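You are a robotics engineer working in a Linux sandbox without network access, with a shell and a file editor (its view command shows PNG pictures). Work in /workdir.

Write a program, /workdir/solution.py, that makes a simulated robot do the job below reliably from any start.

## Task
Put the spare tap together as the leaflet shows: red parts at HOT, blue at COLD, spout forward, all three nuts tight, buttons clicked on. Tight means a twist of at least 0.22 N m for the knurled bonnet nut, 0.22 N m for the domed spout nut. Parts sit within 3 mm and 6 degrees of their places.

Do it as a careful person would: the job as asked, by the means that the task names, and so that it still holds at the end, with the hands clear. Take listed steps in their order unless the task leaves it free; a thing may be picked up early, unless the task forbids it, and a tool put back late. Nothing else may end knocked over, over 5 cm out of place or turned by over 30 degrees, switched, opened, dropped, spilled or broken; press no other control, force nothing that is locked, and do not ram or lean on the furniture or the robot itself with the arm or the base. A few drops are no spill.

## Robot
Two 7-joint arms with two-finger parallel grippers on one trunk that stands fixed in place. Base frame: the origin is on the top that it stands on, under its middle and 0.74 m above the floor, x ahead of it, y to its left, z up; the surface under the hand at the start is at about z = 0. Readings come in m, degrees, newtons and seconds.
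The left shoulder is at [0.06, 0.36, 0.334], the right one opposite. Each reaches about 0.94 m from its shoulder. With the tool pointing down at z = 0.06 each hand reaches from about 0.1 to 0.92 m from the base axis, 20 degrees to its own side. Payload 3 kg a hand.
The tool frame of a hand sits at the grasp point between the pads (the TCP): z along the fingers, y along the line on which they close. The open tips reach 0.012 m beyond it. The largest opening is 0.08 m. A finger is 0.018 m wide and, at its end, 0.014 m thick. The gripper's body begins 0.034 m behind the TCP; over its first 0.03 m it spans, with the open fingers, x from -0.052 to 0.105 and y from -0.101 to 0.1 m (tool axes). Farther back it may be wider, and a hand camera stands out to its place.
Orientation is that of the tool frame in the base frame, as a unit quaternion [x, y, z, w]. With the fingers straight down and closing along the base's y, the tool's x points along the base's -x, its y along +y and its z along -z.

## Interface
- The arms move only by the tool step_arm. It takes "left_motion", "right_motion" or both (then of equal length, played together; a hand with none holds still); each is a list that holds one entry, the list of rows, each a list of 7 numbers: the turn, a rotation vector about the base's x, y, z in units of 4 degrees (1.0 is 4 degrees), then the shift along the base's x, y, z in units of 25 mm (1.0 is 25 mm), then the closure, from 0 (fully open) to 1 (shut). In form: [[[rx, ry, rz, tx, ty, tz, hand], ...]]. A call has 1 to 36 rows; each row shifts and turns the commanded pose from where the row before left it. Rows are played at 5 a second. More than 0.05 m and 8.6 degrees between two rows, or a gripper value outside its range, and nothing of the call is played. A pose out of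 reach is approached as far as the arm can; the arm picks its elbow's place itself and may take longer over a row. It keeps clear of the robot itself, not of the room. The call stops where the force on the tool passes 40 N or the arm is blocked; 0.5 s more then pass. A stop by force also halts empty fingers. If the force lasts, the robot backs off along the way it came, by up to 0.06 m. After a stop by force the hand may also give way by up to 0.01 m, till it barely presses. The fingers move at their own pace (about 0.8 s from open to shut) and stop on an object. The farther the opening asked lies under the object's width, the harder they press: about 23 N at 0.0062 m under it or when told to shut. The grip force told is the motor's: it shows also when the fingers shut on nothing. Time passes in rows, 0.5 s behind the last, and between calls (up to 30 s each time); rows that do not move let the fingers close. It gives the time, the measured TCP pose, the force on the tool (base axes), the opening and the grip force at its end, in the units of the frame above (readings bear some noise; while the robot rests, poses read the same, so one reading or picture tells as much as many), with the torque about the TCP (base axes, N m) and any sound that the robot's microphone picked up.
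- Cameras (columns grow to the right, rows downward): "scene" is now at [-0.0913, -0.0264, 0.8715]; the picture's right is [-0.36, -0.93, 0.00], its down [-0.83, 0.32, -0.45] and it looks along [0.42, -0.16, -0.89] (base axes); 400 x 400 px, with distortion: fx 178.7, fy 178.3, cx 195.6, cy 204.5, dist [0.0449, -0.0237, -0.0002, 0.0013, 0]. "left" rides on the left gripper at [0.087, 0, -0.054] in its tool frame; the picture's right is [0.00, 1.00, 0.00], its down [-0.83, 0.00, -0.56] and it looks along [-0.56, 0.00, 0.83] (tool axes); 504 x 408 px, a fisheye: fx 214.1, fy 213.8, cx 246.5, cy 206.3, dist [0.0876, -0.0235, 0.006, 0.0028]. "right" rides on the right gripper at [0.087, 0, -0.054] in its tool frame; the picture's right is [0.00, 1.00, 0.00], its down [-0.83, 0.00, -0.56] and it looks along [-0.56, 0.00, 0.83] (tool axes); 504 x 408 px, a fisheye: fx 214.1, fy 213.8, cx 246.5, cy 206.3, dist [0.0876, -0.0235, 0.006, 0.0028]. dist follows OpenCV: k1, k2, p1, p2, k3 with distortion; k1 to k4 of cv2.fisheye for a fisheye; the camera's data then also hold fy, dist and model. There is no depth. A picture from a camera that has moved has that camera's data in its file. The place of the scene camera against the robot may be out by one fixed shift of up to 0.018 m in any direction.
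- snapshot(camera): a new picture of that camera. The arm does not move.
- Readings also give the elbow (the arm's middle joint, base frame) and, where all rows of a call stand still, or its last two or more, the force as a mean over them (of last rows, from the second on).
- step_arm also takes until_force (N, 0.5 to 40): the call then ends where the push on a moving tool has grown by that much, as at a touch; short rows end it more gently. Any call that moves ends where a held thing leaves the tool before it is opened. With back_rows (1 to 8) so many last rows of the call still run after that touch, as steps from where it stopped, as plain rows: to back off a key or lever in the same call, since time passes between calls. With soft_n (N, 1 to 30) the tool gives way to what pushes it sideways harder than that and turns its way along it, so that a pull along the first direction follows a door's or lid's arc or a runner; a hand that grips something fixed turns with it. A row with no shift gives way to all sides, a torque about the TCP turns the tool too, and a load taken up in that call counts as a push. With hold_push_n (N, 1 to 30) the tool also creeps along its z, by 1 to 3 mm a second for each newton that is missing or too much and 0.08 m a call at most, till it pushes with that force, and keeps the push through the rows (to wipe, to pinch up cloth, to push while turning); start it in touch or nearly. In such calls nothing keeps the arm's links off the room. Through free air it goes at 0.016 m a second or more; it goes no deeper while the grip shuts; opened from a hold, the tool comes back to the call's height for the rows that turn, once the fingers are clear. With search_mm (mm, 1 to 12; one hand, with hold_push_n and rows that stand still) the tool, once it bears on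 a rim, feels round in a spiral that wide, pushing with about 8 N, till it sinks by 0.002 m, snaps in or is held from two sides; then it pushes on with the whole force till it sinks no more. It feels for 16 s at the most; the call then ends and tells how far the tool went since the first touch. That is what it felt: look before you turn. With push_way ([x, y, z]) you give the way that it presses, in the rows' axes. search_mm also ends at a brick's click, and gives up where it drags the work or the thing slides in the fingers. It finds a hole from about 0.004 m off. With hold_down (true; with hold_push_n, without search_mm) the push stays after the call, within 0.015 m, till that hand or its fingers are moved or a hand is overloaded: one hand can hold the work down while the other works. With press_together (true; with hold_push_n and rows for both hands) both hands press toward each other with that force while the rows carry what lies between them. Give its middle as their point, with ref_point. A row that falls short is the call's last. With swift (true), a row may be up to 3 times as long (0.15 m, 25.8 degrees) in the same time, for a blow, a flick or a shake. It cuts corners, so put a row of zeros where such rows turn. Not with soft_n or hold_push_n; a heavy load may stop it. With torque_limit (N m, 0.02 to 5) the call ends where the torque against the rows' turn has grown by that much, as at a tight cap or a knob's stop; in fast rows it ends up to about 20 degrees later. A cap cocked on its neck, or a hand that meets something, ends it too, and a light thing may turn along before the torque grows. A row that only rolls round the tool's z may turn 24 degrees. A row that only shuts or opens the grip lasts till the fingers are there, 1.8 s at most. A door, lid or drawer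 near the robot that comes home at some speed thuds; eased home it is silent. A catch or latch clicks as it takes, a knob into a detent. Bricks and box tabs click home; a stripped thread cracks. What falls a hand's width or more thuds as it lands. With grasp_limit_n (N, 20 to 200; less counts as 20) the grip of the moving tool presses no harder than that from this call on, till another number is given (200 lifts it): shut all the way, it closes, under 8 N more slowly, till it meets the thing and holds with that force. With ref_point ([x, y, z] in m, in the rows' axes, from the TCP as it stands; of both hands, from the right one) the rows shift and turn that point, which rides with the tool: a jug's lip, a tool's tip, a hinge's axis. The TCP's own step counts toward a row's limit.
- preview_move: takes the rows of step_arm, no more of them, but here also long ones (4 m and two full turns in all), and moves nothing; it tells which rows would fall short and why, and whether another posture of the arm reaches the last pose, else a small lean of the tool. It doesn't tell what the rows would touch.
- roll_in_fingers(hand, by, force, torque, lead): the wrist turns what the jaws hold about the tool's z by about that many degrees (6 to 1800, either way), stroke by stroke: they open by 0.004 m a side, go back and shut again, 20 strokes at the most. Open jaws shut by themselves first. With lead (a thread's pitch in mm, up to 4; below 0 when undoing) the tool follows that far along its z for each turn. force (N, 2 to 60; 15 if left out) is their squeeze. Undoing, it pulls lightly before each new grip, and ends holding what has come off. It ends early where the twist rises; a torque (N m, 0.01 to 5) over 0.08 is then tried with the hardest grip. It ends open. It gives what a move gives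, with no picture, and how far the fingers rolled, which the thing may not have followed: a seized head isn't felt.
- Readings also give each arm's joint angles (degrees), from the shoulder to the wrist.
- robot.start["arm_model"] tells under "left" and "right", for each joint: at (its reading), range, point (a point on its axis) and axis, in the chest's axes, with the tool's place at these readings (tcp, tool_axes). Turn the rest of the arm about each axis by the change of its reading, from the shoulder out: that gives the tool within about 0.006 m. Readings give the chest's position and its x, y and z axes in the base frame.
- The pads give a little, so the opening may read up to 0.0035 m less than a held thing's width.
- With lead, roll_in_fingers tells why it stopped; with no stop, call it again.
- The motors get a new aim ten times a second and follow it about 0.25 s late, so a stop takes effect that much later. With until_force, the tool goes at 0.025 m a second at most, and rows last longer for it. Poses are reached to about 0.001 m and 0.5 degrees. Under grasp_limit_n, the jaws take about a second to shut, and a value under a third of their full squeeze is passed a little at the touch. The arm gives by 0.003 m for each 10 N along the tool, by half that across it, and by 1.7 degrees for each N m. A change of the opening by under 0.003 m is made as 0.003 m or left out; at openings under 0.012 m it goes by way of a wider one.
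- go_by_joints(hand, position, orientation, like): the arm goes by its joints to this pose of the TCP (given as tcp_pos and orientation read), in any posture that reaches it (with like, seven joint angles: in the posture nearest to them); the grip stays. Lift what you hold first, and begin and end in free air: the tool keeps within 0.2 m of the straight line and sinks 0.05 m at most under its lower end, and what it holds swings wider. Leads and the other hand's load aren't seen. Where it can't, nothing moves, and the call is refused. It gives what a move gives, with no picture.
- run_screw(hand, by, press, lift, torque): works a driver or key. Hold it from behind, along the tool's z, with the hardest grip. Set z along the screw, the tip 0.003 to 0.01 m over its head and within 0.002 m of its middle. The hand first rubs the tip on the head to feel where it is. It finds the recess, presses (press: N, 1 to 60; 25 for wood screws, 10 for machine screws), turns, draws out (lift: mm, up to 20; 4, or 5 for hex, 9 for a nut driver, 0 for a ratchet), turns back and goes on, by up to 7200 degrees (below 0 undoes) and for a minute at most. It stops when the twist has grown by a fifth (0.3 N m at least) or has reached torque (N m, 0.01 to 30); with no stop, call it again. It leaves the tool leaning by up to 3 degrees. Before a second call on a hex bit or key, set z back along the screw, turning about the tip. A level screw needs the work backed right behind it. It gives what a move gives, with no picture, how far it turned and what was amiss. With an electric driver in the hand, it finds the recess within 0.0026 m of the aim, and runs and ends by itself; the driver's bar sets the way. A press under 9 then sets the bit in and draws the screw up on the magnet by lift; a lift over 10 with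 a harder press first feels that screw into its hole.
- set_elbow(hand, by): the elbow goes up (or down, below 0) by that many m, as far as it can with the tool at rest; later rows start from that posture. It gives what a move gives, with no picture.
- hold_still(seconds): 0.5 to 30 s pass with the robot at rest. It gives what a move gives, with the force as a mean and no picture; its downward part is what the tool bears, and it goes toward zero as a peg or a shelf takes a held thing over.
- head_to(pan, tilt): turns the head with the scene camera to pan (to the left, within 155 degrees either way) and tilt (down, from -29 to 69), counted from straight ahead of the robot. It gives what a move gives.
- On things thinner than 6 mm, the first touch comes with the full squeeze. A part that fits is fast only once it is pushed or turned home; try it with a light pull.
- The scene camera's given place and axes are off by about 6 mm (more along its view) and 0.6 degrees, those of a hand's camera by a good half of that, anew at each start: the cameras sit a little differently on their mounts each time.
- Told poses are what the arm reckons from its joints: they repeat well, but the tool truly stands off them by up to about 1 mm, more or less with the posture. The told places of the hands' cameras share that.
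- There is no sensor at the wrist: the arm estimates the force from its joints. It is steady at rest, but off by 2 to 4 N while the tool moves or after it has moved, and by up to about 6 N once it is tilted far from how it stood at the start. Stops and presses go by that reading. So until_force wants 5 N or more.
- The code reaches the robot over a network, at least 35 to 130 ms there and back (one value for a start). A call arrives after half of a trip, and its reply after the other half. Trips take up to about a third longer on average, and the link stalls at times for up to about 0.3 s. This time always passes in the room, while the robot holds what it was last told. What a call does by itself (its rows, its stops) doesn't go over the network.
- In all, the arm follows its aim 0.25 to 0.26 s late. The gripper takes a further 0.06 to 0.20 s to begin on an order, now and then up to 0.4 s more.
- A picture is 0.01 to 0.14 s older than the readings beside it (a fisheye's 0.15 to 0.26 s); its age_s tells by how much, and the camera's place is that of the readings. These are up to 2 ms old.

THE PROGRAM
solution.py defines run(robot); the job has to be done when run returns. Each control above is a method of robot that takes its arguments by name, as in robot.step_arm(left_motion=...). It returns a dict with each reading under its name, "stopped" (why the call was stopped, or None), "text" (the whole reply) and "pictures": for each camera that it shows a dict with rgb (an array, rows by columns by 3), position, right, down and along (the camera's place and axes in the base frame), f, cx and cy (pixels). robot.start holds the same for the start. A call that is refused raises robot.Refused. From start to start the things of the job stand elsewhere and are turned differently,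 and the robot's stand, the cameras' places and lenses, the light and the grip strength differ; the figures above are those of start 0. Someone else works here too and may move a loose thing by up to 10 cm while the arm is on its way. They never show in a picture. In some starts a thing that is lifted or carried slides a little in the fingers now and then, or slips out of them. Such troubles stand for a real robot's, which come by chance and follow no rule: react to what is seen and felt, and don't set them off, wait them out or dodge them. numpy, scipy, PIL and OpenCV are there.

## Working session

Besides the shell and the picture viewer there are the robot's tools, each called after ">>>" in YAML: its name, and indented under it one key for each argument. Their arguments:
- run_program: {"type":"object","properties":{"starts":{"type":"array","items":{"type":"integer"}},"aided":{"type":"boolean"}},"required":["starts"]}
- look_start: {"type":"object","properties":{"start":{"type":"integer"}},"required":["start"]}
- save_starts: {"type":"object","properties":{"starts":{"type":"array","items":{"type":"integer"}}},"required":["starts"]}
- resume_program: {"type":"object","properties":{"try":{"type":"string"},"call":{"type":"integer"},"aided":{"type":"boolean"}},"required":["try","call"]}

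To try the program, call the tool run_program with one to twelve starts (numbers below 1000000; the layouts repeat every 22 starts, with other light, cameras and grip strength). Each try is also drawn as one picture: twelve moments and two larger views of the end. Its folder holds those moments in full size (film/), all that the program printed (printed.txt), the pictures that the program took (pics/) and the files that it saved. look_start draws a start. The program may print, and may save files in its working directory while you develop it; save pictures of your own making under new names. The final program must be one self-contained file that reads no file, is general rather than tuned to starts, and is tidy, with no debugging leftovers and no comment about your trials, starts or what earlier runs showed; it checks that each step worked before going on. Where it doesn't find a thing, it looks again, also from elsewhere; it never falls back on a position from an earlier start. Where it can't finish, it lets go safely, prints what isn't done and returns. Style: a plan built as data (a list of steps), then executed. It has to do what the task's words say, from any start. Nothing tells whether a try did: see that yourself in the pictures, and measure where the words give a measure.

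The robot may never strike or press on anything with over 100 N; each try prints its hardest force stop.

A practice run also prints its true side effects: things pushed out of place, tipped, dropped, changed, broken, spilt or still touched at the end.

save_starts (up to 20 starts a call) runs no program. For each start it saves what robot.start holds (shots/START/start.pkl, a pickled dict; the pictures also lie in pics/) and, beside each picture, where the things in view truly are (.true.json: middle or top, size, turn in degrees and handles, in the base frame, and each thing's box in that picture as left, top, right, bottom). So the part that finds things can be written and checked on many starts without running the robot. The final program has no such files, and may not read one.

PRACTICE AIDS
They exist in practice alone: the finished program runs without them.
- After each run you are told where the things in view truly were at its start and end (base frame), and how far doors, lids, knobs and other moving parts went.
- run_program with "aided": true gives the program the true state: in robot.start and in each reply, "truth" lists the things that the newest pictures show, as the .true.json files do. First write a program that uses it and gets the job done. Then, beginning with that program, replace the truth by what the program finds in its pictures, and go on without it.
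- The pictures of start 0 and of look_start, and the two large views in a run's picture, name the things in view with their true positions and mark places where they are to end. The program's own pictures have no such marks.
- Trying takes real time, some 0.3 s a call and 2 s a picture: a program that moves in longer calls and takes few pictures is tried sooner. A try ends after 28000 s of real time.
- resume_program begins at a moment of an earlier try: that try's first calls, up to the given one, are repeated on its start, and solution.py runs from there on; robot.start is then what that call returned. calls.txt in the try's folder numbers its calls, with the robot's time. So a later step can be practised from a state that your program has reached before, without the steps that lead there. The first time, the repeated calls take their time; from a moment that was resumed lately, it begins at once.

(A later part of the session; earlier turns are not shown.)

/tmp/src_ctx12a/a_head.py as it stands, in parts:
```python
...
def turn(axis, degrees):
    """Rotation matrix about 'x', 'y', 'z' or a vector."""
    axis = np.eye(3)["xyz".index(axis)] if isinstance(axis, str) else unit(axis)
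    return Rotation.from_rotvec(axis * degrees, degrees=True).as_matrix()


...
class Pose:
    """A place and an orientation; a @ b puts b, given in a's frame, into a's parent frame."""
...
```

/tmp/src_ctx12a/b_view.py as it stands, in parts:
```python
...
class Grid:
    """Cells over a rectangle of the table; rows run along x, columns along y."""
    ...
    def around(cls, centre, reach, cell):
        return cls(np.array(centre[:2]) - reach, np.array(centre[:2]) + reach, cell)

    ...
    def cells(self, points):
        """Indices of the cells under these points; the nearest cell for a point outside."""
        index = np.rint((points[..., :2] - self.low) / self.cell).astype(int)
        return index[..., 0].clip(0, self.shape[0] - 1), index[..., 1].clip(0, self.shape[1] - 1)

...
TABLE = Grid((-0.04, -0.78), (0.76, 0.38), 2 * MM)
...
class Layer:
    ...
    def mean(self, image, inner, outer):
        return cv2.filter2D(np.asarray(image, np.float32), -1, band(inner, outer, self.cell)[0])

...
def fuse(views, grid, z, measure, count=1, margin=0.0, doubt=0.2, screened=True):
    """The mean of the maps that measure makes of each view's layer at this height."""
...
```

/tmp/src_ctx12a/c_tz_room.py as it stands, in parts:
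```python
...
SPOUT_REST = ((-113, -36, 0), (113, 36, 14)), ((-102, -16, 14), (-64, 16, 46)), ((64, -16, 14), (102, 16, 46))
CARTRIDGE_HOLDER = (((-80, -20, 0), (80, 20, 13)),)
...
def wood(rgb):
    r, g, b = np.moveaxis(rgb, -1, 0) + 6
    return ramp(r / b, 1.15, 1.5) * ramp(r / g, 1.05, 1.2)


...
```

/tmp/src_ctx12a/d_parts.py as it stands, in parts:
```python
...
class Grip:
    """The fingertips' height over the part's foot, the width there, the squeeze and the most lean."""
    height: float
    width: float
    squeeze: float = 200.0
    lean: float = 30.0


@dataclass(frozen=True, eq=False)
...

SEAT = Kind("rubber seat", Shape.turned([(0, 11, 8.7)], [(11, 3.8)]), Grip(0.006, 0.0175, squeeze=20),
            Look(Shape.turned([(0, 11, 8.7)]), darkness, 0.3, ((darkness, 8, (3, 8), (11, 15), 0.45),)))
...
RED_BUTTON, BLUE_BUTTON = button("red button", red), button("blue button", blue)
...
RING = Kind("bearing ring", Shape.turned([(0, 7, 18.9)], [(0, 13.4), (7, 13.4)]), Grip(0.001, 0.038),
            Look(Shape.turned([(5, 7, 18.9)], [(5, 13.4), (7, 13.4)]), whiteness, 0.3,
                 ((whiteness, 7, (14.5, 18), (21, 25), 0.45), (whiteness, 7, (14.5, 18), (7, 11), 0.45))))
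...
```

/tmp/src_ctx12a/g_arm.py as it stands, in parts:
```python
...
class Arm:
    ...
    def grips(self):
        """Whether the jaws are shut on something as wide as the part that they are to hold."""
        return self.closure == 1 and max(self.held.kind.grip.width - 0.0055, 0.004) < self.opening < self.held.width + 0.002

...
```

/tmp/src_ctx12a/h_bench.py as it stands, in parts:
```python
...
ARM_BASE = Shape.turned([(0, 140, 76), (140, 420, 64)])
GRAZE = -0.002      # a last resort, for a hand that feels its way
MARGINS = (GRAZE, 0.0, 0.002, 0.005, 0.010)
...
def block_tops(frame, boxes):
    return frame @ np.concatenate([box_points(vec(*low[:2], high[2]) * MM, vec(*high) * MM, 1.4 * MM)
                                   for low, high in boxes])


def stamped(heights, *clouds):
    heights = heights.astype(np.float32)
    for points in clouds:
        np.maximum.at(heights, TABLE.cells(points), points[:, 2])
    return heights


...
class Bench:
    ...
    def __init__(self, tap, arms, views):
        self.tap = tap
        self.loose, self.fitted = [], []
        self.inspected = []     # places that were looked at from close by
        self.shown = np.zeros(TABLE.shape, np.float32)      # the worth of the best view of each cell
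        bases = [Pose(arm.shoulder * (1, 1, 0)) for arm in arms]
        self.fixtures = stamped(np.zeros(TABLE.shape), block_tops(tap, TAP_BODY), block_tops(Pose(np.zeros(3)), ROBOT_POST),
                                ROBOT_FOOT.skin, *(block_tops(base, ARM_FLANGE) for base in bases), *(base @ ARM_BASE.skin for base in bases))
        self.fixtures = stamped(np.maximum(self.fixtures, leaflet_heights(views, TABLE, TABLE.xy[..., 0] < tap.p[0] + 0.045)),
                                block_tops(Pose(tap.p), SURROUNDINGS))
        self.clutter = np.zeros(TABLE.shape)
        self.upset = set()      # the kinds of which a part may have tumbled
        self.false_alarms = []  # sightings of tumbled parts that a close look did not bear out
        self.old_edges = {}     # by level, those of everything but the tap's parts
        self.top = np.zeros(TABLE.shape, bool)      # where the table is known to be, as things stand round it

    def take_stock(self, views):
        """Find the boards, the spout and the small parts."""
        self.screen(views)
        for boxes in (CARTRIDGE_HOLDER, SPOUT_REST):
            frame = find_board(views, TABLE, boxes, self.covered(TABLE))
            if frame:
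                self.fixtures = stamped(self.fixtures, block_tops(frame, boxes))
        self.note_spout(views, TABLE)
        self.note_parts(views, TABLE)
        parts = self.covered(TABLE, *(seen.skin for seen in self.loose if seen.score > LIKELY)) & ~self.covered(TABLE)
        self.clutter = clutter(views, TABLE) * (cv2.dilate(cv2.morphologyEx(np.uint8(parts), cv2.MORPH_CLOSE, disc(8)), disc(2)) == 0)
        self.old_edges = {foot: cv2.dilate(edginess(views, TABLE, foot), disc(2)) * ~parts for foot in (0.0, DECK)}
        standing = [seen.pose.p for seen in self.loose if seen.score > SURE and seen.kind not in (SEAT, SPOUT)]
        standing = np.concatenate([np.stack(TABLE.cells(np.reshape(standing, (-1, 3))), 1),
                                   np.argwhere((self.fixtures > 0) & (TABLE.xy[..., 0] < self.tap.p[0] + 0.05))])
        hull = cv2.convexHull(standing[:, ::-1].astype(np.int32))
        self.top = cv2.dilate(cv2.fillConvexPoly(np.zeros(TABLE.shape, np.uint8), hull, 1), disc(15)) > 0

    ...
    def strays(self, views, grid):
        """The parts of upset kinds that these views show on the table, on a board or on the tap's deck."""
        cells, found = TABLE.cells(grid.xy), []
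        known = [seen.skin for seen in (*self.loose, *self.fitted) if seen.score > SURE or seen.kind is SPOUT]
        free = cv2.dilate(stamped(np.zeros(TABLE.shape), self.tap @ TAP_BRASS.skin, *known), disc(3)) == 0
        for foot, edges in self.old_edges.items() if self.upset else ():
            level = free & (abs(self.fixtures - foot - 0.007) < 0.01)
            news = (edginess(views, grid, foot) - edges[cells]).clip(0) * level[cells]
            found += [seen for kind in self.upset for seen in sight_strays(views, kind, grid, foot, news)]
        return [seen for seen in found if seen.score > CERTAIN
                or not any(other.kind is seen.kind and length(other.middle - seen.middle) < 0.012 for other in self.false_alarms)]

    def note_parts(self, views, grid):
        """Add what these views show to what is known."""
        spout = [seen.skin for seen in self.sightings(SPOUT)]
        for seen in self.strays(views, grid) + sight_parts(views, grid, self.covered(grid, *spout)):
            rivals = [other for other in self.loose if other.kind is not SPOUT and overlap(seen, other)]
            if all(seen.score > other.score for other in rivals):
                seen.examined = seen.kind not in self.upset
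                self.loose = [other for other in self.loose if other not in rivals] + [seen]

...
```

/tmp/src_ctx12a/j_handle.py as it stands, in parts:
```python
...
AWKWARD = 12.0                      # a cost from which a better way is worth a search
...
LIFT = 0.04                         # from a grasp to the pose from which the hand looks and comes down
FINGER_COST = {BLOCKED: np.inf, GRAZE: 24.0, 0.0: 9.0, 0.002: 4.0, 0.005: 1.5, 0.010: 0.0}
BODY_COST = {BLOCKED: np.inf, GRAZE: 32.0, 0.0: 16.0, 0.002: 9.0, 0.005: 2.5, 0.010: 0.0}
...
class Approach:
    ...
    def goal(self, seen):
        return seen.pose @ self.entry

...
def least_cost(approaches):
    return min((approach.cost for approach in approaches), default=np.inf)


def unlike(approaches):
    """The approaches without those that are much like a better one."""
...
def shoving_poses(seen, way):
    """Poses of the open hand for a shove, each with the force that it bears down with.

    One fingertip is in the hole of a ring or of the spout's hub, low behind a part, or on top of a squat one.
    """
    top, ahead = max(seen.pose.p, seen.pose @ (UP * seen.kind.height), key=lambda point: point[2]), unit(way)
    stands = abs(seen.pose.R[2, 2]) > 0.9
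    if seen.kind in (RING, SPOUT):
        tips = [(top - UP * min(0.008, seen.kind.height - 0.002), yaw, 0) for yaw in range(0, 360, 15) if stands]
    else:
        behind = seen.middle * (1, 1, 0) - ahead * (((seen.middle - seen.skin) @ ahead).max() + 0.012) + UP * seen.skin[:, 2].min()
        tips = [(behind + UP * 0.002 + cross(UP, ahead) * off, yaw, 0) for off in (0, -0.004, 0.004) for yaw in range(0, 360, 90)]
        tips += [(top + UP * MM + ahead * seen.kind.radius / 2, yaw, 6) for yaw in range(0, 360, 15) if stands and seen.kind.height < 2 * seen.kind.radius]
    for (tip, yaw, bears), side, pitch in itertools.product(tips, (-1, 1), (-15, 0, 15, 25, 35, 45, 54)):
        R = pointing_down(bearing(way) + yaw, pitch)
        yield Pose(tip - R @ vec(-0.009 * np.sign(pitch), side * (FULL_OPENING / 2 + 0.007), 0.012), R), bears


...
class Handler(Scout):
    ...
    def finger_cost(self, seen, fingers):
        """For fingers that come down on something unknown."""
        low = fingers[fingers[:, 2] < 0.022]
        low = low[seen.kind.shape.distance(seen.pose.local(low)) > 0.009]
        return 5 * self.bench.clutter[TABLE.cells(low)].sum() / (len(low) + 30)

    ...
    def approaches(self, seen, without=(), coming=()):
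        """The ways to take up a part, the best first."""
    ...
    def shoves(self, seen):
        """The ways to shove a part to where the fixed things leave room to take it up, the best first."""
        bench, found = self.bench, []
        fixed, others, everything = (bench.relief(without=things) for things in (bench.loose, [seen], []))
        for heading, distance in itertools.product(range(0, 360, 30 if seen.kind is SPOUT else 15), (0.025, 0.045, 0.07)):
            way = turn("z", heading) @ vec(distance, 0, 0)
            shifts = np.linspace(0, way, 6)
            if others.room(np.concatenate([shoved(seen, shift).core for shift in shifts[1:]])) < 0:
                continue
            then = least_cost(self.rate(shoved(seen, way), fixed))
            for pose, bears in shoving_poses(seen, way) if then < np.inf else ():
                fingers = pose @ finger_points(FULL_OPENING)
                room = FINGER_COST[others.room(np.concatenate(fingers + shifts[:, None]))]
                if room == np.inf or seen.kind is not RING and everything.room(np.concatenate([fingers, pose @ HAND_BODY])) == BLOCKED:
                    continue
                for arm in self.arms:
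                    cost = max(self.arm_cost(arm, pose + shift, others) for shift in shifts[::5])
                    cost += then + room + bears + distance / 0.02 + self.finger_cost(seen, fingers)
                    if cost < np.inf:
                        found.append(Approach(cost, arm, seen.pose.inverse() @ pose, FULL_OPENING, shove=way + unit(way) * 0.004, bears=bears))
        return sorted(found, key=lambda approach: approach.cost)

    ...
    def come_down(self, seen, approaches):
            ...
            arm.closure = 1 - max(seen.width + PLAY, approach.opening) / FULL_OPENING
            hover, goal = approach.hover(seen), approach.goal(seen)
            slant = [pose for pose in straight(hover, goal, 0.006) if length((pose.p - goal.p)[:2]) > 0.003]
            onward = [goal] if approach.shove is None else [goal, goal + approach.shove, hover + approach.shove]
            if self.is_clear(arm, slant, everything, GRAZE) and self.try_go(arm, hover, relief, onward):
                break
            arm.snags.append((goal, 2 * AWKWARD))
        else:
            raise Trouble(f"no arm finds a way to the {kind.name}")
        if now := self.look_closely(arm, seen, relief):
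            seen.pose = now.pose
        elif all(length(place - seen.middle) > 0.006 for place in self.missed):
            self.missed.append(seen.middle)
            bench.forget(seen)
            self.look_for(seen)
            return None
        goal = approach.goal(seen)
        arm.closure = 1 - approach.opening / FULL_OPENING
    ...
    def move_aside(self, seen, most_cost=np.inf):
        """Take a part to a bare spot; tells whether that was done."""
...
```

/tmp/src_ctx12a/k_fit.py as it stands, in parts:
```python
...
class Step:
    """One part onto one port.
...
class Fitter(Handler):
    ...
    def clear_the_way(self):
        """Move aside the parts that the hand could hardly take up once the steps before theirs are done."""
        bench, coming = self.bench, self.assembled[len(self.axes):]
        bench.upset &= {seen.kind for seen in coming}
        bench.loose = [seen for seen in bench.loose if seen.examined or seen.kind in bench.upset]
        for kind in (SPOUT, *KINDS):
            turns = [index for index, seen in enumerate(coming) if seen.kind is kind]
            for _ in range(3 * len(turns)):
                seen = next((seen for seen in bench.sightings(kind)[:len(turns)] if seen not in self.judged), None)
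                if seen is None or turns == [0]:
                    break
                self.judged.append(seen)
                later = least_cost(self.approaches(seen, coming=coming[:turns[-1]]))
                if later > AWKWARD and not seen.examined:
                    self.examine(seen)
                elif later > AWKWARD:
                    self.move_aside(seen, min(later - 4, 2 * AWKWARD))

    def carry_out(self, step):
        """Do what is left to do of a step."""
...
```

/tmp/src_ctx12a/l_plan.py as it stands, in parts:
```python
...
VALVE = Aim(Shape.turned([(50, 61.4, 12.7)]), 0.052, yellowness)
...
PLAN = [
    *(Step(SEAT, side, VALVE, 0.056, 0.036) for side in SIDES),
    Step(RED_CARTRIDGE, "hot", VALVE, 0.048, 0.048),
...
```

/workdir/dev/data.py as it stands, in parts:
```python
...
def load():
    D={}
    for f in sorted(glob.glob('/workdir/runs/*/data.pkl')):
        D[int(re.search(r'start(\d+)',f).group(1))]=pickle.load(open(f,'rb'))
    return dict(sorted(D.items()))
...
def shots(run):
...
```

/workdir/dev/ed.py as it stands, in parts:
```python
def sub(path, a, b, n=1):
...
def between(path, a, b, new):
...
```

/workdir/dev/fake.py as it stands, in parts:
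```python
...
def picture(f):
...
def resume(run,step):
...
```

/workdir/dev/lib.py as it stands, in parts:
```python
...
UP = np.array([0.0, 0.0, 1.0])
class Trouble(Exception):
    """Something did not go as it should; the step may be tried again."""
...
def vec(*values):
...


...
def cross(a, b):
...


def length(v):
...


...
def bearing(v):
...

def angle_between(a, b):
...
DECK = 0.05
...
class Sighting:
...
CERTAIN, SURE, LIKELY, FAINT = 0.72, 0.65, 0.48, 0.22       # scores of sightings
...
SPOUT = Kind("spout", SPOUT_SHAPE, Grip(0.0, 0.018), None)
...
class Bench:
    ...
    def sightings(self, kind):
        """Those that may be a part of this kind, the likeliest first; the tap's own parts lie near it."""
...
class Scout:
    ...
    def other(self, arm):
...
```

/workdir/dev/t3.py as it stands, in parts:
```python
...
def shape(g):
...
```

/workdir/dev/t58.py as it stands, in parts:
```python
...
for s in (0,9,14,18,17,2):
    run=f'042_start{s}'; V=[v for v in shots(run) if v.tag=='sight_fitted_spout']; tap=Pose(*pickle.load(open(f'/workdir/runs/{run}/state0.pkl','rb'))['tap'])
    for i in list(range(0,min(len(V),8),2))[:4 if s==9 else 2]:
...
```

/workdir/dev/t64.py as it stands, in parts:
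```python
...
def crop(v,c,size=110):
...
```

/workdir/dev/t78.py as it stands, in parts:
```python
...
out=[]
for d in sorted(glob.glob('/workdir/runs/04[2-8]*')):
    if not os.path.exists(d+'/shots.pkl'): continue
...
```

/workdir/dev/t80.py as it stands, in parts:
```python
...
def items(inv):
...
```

View /tmp/a.png

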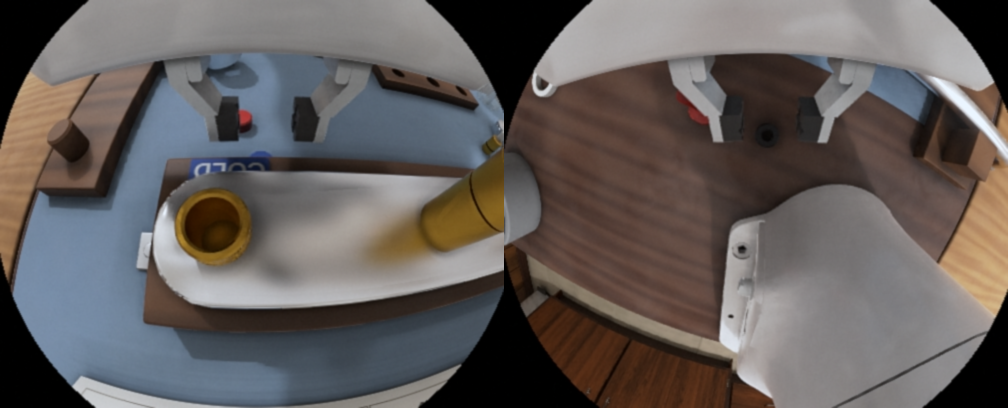

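```bash
cd /workdir; cat > /tmp/e5.py <<'EOF'
from ed import *
G='src/g_arm.py'; J='src/j_handle.py'; K='src/k_fit.py'; D='src/d_parts.py'
sub(D,'''    """The fingertips' height over the part's foot, the width there, the squeeze and the most lean."""''','''    """The fingertips' height over the part's foot, the width there, the squeeze, the most lean and the most give."""''')
sub(D,'''    lean: float = 30.0
''','''    lean: float = 30.0
    give: float = 0.0055
''')
sub(D,'Grip(0.006, 0.0175, squeeze=20)','Grip(0.006, 0.0175, squeeze=20, give=0.009)')
sub(G,'''        return self.closure == 1 and max(self.held.kind.grip.width - 0.0055, 0.004) < self.opening < self.held.width + 0.002''','''        grip = self.held.kind.grip
        return self.closure == 1 and max(grip.width - grip.give, 0.004) < self.opening < self.held.width + 0.002''')
sub(J,'GRAZE: 24.0, 0.0: 9.0,','GRAZE: 24.0, 0.0: 12.0,')
sub(K,'''                self.judged.append(seen)
''','')
sub(K,'''                    self.move_aside(seen, min(later - 4, 2 * AWKWARD))
''','''                    self.move_aside(seen, min(later - 4, 2 * AWKWARD))
                self.judged.append(seen)
''')
sub(J,'''        tips = [(behind + UP * 0.002 + cross(UP, ahead) * off, yaw, 0) for off in (0, -0.004, 0.004) for yaw in range(0, 360, 90)]
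''','''        tips = [(behind + UP * 0.004 + cross(UP, ahead) * off, yaw, 0)
                for yaw in range(0, 360, 15) for off in ((0,) if yaw % 90 else (0, -0.004, 0.004))]
''')
sub(J,'for yaw in range(0, 360, 15) if stands and seen.kind.height < 2 * seen.kind.radius]','for yaw in range(0, 360, 30) if stands and seen.kind.height < seen.kind.radius]')
sub(J,'''                    cost += then + room + bears + distance / 0.02 + self.finger_cost(seen, fingers)
''','''                    cost += then + room + 5 * bears + distance / 0.02 + self.finger_cost(seen, fingers)
                    cost += 8 * abs(np.sin(np.radians(2 * (bearing(pose.R[:, 1]) - heading)))) * (seen.kind not in (RING, SPOUT))
''')
sub(J,'''        else:
            raise Trouble(f"no arm finds a way to the {kind.name}")''','''        else:
            seen.score *= 0.8
            raise Trouble(f"no arm finds a way to the {kind.name}")''')
sub('src/l_plan.py','Step(SEAT, side, VALVE, 0.056, 0.036)','Step(SEAT, side, VALVE, 0.0565, 0.036, by="drop")')
EOF
PYTHONPATH=dev python /tmp/e5.py; dev/build.sh dev/lib.py; cd dev; export OMP_NUM_THREADS=1; cat > t96.py <<'EOF'
from fake import *
f=resume('050_start57',1); b=f.bench
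seat=min(b.sightings(SEAT),key=lambda s:length(s.pose.p-vec(.14,-.268,0)))
t0=time.time(); A=f.approaches(seat); print(seat.pose.p*1000,[(round(a.cost),a.arm.side) for a in unlike(A)][:5],time.time()-t0)
t0=time.time(); S=f.shoves(seat); print(time.time()-t0)
for a in list(unlike(S))[:8]: g=a.goal(seat); print(round(a.cost),a.arm.side,a.shove*1000,a.bears,g.p*1000,'lean %.0f head %.0f'%(angle_between(-g.R[:,2],UP),bearing(g.R[:,0]*-1)))
btn=b.sightings(BLUE_BUTTON)[0]
for a in list(unlike(f.approaches(btn)))[:4]: g=a.goal(btn); print(round(a.cost),a.arm.side,g.p*1000,'lean %.0f head %.0f'%(angle_between(-g.R[:,2],UP),bearing(g.R[:,0]*-1)))
print(least_cost(f.approaches(btn,coming=f.assembled[:9])))
im=picture(f); V=[v for v in shots('050_start57') if v.n in (480,485)]
from t64 import crop
im2=np.vstack([crop(v,vec(.2556,-.0636,.005),im.shape[0]//2) for v in V]); cv2.imwrite('/tmp/a.png',np.hstack([im[:im2.shape[0]],im2])[...,::-1])
EOF
python t96.py
```

```text
[ 141.13 -267.12    0.  ] [(21, 'left'), (22, 'right'), (49, 'right'), (52, 'left'), (54, 'right')] 3.6321980953216553
12.034224510192871
28 left [ 0. 29.  0.] 0 [ 147.25 -240.82   18.85] lean 45 head -0
31 right [ 0. 29.  0.] 0 [ 147.25 -240.82   18.85] lean 45 head -0
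49 left [29.  0.  0.] 0 [ 167.44 -269.     18.85] lean 45 head 90
52 right [29.  0.  0.] 0 [ 167.44 -269.     18.85] lean 45 head 90
56 left [-24.5   42.44   0.  ] 0 [ 141.35 -239.08   18.85] lean 45 head 15
57 right [-24.5   42.44   0.  ] 0 [ 141.35 -239.08   18.85] lean 45 head 15
57 right [49.  0.  0.] 0 [  98.78 -225.35   18.85] lean 45 head 30
9 right [ 375.7  -283.08   15.01] lean 7 head -0
9 right [ 375.71 -282.76   15.01] lean 7 head 175
12 right [ 375.75 -283.72   15.01] lean 7 head -170
14 right [ 374.64 -283.08   16.82] lean 28 head 180
18.407223712962026
```

View /tmp/a.png

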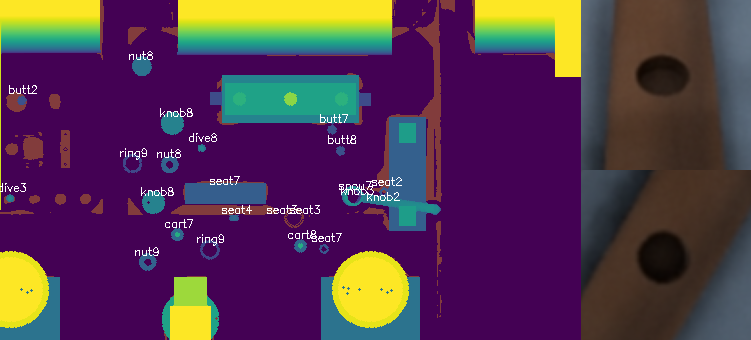

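```bash
cd /workdir/dev; sed -n 1,66p ../src/c_tz_room.py | grep -v "^$" | cut -c1-190; cat ds.py | cut -c1-200; python - <<'EOF'
from data import *
V=shots('050_start57'); T={t['name']:t for v in V for t in v.truth}
print([(n,t['centre'],t['size'],t['yaw']) for n,t in T.items() if any(k in n for k in('hold','rest','rack','stand','mat','tray','block'))])
EOF
```

```text
# ---------------------------------------------------------------- the things that stand about
SPOUT_REST = ((-113, -36, 0), (113, 36, 14)), ((-102, -16, 14), (-64, 16, 46)), ((64, -16, 14), (102, 16, 46))
CARTRIDGE_HOLDER = (((-80, -20, 0), (80, 20, 13)),)
LEAFLET_SLOPE, LEAFLET_HEIGHT = 2.0, 0.27
def wood(rgb):
    r, g, b = np.moveaxis(rgb, -1, 0) + 6
    return ramp(r / b, 1.15, 1.5) * ramp(r / g, 1.05, 1.2)
def paper(rgb):
    r, g, b = np.moveaxis(rgb, -1, 0) + 6
    return ramp(b / r, 1.3, 1.17) * ramp(g / r, 0.84, 0.9) * ramp(g / r, 1.17, 1.1)
def find_board(views, grid, boxes, known):
    """The frame of a wooden board, whose first box is its plate, or None."""
    half = vec(*boxes[0][1]) * MM
    brown, *edge = fuse(views, grid, half[2], lambda layer: [wood(layer.rgb), *layer.edge], 3)
    best = 0.15, None
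    for yaw in range(0, 180, 3):
        turned, (cos, sin) = Turned(grid, yaw), turn("z", 2 * yaw)[:2, 0]
        facing, plate = turned.of(np.float32(edge[0] * cos + edge[1] * sin)), turned.of(brown * ~known)
        sides = [-turned.strip(facing, (half[0], 0.002), (0, side * half[1])).clip(-1, 0) for side in (1, -1)]
        ends = sum(turned.strip(facing, (0.002, half[1]), (side * half[0], 0)) for side in (1, -1)).clip(0, 2) / 2
        inside, share = turned.strip(plate, half[:2]), np.prod(half[:2] / (half[:2] + 0.01))
        round_it = (turned.strip(plate, half[:2] + 0.01) - share * inside) / (1 - share)
        score = turned.back(np.float32(np.cbrt(sides[0] * sides[1] * ends) * inside ** 2 * (1.2 - round_it)))
        if score.max() > best[0]:
            best = score.max(), Pose(vec(*grid.xy.reshape(-1, 2)[score.argmax()], 0), turn("z", yaw))
    return best[1]
def leaflet_heights(views, grid, known):
    """Heights of the leaflets: sheets that lean back from a straight white edge on the table."""
    def cells(span):
        return round(span / grid.cell)
    tone, white = fuse(views, grid, 0.0, lambda layer: [whiteness(layer.rgb) - 4, paper(layer.rgb)], 2)
    rise = np.roll(tone, -cells(0.004), 0) - np.roll(tone, cells(0.004), 0)
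    edge = (rise > 0.18) & (np.roll(white, -cells(0.004), 0) > 0.75)
    edge = ndimage.binary_opening(ndimage.maximum_filter(edge, (3, 1)), np.ones((1, cells(0.05))))
    sheet = ndimage.uniform_filter(white, (cells(0.1), cells(0.02)))
    foot = edge & (np.roll(sheet, -cells(0.05), 0) > 0.45) & ~known
    feet, count = ndimage.label(ndimage.binary_dilation(foot, np.ones((3, cells(0.04)))))
    heights = np.zeros(grid.shape)
    for label in range(1, count + 1):
        points = grid.xy[foot & (feet == label)]
        slope, offset = stats.siegelslopes(points[:, 0], points[:, 1])
        points = points[np.abs(points[:, 0] - offset - slope * points[:, 1]) < 0.005]
        slope, offset = np.polyfit(points[:, 1], points[:, 0], 1)
        back, along = unit(vec(1, -slope)), unit(vec(slope, 1))
        beside = np.maximum((points @ along).min() - grid.xy @ along, grid.xy @ along - (points @ along).max())
        behind = (grid.xy - (offset, 0)) @ back + 0.002
        heights = np.maximum(heights, (beside < 0.002) * np.clip(behind * LEAFLET_SLOPE, 0, LEAFLET_HEIGHT))
    return heights
def clutter(views, grid):
    """From 0 to 1, how much each cell differs from the bare surface round it."""
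    picture = np.dstack(fuse(views, grid, 0.006, lambda layer: np.moveaxis(layer.rgb, -1, 0), 3)).clip(0, 255)
    change = np.log(picture + 20) - np.log(cv2.medianBlur(picture.astype(np.uint8), 41) + 20.0)
    return ramp(np.abs(change).mean(-1) + np.ptp(change, axis=-1), 0.3, 0.5)
from data import *
import layouts
RUN={s:f'034_start{s}' for s in range(2,8)}; RUN.update({s:f'037_start{s}' for s in (0,8,11,12,13,14)}); RUN.update({s:f'038_start{s}' for s in (15,16,17,18,19,10)}); RUN[1]='026_start1'; RUN[9]='042_
KEY = dict(zip(KINDS + (SPOUT,), ['rubber valve seat', 'red cart', 'blue cart', 'bonnet', 'acrylic knob', 'red index', 'blue index', 'diverter', 'bearing ring', 'domed', 'swivel spout']))
def pics(run):
    out=[]; f=open(f'/workdir/runs/{run}/shots.pkl','rb')
    while True:
        try: out.append(pickle.load(f))
        except EOFError: return out
def truth(s):
    T={}
    for t in layouts.truth(s)+[t for c in pics(RUN[s]) if c['tag'] in('sweep','round_the_tap') for t in c['truth']]:
        T[(t['name'],round(t['centre'][0],2),round(t['centre'][1],2))]=t
    return list(T.values())
def state(s,k=0): return pickle.load(open(f'/workdir/runs/{RUN[s]}/state{k}.pkl','rb'))
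def survey(s): return [v for v in shots(RUN[s]) if v.tag in('sweep','round_the_tap','survey') and v.step is None]
def whatis(T,p,r=0.012):
    t=min(T,key=lambda t:length(vec(*t['centre'][:2])-p[:2])); d=length(vec(*t['centre'][:2])-p[:2])
    return (t['name'] if d<r else None),d
class A0:
    def __init__(s,y): s.shoulder=vec(0.06,y,0.334)
def tap_of(s):
    if s==9: return Pose(vec(.39,-.2,0))
    return Pose(*state(s)['tap'])
def bench(s,V=None):
    V=V or survey(s); tap=tap_of(s); W=[v for v in V if v.tag=='sweep']
    b=Bench(tap,[A0(.36),A0(-.36)],W); U=W+[v for v in V if v.tag!='sweep' and v.side=='right']; b.take_stock(U); return b,U
def report(s,b,T):
    out=[]
    for x in b.loose:
        p=x.pose.p; n=x.kind.name; sc=x.score
        if n=='spout':
            t=[t for t in T if 'swivel' in t['name']][0]; out.append('spout%.2f e%.0f'%(sc,1000*length(x.pose@vec(.08,0,.036)-t['centre']))); continue
        nm,d=whatis(T,p); ok=nm and KEY[x.kind] in nm
        if not ok:
            if length(p-b.tap.p)<.5: out.append(f'F:{n.split()[-1]}{sc:.2f}({p[0]*1000:.0f},{p[1]*1000:.0f})')
        elif sc<0.7: out.append(f'{n.split()[-1]}{sc:.2f}')
    for k in KINDS+(SPOUT,):
        need=2 if k in(SEAT,BONNET_NUT,KNOB,RING) else 1
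        have=sum(1 for x in b.loose if x.kind is k and (k is SPOUT or KEY[k] in (whatis(T,x.pose.p)[0] or '')))
        if have<need: out.append('MISS '+k.name)
    print(s,' '.join(out),flush=True)
def save(s,b):
    N=lambda L:[(x.kind.name,x.pose.p,x.pose.R,x.score) for x in L]
    pickle.dump(dict(tap=(b.tap.p,b.tap.R),fixtures=b.fixtures.astype(np.float16),clutter=b.clutter.astype(np.float16),top=b.top,loose=N(b.loose)),open(f'/workdir/dev/bench{s}.pkl','wb'))
if __name__=='__main__':
    for s in map(int,sys.argv[1:]):
        b,U=bench(s); report(s,b,truth(s)); save(s,b)
[('micro switch block', [0.435, 0.27, 0.012], [0.01, 0.028, 0.023], -90.0), ('cartridge holder', [0.254, -0.065, 0.007], [0.16, 0.04, 0.013], -90.0), ('spout rest', [0.288, -0.432, 0.023], [0.072, 0.226, 0.046], -92.0)]
```

```bash
cd /workdir/dev; export OMP_NUM_THREADS=1; cat > t97.py <<'EOF'
from data import *
import os
for d in sorted(glob.glob('/workdir/runs/04[2-8]*')+glob.glob('/workdir/runs/05*')):
    if not os.path.exists(d+'/state0.pkl'): continue
    f=open(d+'/shots.pkl','rb'); T={}
    for _ in range(22):
        try: c=pickle.load(f)
        except EOFError: break
        T.update({t['name']:t for t in c['truth']})
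    st=pickle.load(open(d+'/state0.pkl','rb')); s=d[-11:].replace('_start','/')
    for name,boxes in (('cartridge holder',CARTRIDGE_HOLDER),('spout rest',SPOUT_REST)):
        if name not in T: s+=' ?'; continue
        t=T[name]; yaw=t['yaw']+(90 if t['size'][1]>t['size'][0] else 0); P=block_tops(Pose(vec(*t['centre'][:2],0),turn('z',yaw)),boxes[:1])
        s+=' %.2f'%(st['fixtures'][TABLE.cells(P)]>.005).mean()
    print(s+' %d,%d'%tuple(np.array(T['cartridge holder']['centre'][:2])*1000-st['tap'][0][:2]*1000) if 'cartridge holder' in T else s,end=' | ')
EOF
python t97.py; cat > t98.py <<'EOF'
from data import *
V=[v for v in shots('050_start57') if v.tag=='sweep' and v.step is None]
g=Grid.around(vec(.26,-.07,0),.14,.0008)
im=np.dstack(fuse(V,g,.013,lambda l:np.moveaxis(l.rgb,-1,0),3,screened=False)).clip(0,255).astype(np.uint8)
b=(wood(im.astype(float))*255).astype(np.uint8)
cv2.imwrite('/tmp/a.png',np.hstack([im[::-1,::-1,::-1],np.dstack([b]*3)[::-1,::-1]]))
EOF
python t98.py
```

```text
/042/0 0.97 0.99 -190,129 | 042/14 0.97 1.00 -190,130 | 042/17 1.00 0.98 -189,129 | 042/18 1.00 0.99 -190,130 | /042/2 0.97 0.97 -190,129 | /042/9 0.97 0.98 -190,130 | 043/10 1.00 0.99 -190,129 | 043/11 1.00 0.98 -189,129 | 043/12 1.00 0.98 -189,130 | 043/13 1.00 0.97 -189,130 | /043/7 1.00 1.00 -188,129 | /043/8 1.00 0.98 -189,129 | /046/1 1.00 0.98 -190,129 | 046/10 1.00 0.99 -190,130 | 046/11 1.00 0.98 -189,129 | 046/12 1.00 0.98 -189,130 | /046/2 0.97 0.97 -190,130 | /046/7 1.00 1.00 -188,129 | 048/25 1.00 0.98 -189,130 | 048/26 1.00 0.99 -190,130 | 048/27 1.00 0.99 -189,130 | 048/28 1.00 0.98 -190,128 | 048/35 1.00 0.97 -190,130 | 048/37 0.97 1.00 -189,129 | 050/27 1.00 0.98 -188,130 | 050/34 1.00 0.98 -190,130 | 050/38 1.00 0.98 -189,129 | 050/39 1.00 0.98 -189,129 | 050/41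 1.00 0.98 -190,129 | 050/57 0.97 0.96 -190,130 | 
```

View /tmp/a.png

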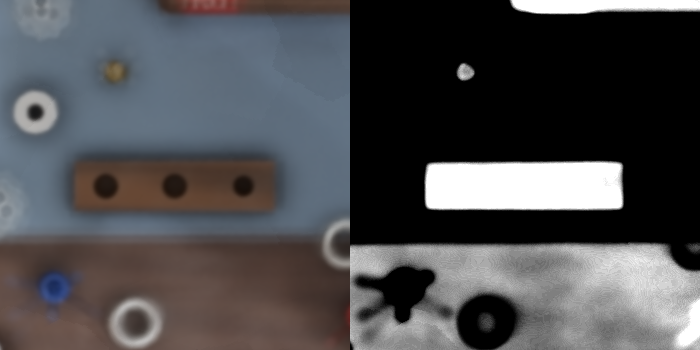

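```bash
cd /workdir; cat > /tmp/e6.py <<'EOF'
from ed import *
H='src/h_bench.py'
sub('src/c_tz_room.py','''CARTRIDGE_HOLDER = (((-80, -20, 0), (80, 20, 13)),)
''','''CARTRIDGE_HOLDER = (((-80, -20, 0), (80, 20, 13)),)
HOLDER_HOLES = (-0.055, 0.0, 0.055)
''')
sub(H,'''GRAZE = -0.002 ''','''LEVELS = {0.0: 0.0, 0.0135: 0.0135, DECK: 0.05}      # that a part may fall on, each with its height among the fixed things
GRAZE = -0.002 ''')
sub(H,'''                self.fixtures = stamped(self.fixtures, block_tops(frame, boxes))
''','''                self.fixtures = stamped(self.fixtures, block_tops(frame, boxes))
            if frame and boxes is CARTRIDGE_HOLDER:
                self.false_alarms += [Sighting(SEAT, frame @ Pose(vec(x, 0, 0))) for x in HOLDER_HOLES]
''')
sub(H,'for foot in (0.0, DECK)}','for foot in LEVELS}')
sub(H,'abs(self.fixtures - foot - 0.007) < 0.01','abs(self.fixtures - LEVELS[foot]) < 0.005')
between(H,'        return [seen for seen in found if seen.score > CERTAIN','    def note_parts','''        return [seen for seen in found if not any(other.kind is seen.kind and seen.score < max(CERTAIN, other.score)
                                                  and length((other.middle - seen.middle)[:2]) < 0.012 for other in self.false_alarms)]

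''')
sub(H,'# sightings of tumbled parts that a close look did not bear out','# things that look like a tumbled part and are none')
EOF
PYTHONPATH=dev python /tmp/e6.py; dev/build.sh dev/lib.py; grep -n "^DECK\|^PORTS\|^TABLE" src/*.py; for s in 39 34; do dev/u.sh 050_start$s | grep -i "trouble\|examined\|nothome\|press\|shove\|None\|swing" | cut -c1-420; done
```

```text
src/b_view.py:156:TABLE = Grid((-0.04, -0.78), (0.76, 0.38), 2 * MM)
src/c_tap.py:3:PORTS = {"hot": vec(0, 0.102, 0.0615), "cold": vec(0, -0.102, 0.0615), "post": vec(0, 0, 0.1032)}
src/c_tap.py:5:DECK = 0.05
6 knob at HOT;close knob [225 -196] right lean30 None;scan [225 -196 15 ];close knob [225 -196] right lean30 0.56 [-0.6 -0.2 0. ];port [0. 0.];foot 0.3 [0.3 -1.3 1.2] ;done [-0. 0.9 -0. ];
7 knob at COLD;close knob [375 117] right lean0 None;scan [375 117 15 ];close knob [375 117] right lean0 0.61 [-0.4 -0.2 0. ];port [0. 0.];foot -0.3 [0. -1.4 1.3] ;done [0.3 -0.1 -0. ];
15 domed nut on the post;close domed nut [575 111 ] right lean15 0.49 [0.9 0.3 -0. ];c16 SHOVE unsuited;scan [511 147 10];examined domed nut 0.94 [512 149 10] -> 0.60 [-0.1 0.4 -0. ];close domed nut [513 148] right lean0 0.43 [-2. -2.7 -0. ];port [-0.4 -0.4];foot 0.0 [0.4 -3.1 -0.7] ;turned 1830;done [0.6 0.3 0. ];
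12 spout on the post;close spout [444 -360] right lean12 0.76 [0.8 0. -0.4] tilt 11/10 yaw -67/-68;c9 unsuited;scan [328 -604 22];set aside spout [259 -563 2.9];close spout [259 -563] right lean12 0.85 [-0.3 -1.8 1.6] tilt 11/11 yaw 60/61;TROUBLE the right arm was stopped: stopped in row 5 (right hand): the  th @take>move>follow;scan [327 -602 59];traced spout [259 -563 41] [(0.75, array([327, -600, 20]), False)] tru
```

```bash
cd /workdir; wc -l src/*.py; ls runs | tail -8
```

```text
    99 src/a_head.py
   266 src/b_view.py
   201 src/b_wfit.py
    61 src/c_tap.py
    67 src/c_tz_room.py
   171 src/d_parts.py
    76 src/d_tumbled.py
   119 src/e_spout.py
   178 src/g_arm.py
   178 src/h_bench.py
   185 src/i_scout.py
   575 src/j_handle.py
   390 src/k_fit.py
    28 src/l_plan.py
    12 src/m_run.py
  2606 total
049_start53
049_start58
050_start27
050_start34
050_start38
050_start39
050_start41
050_start57
```

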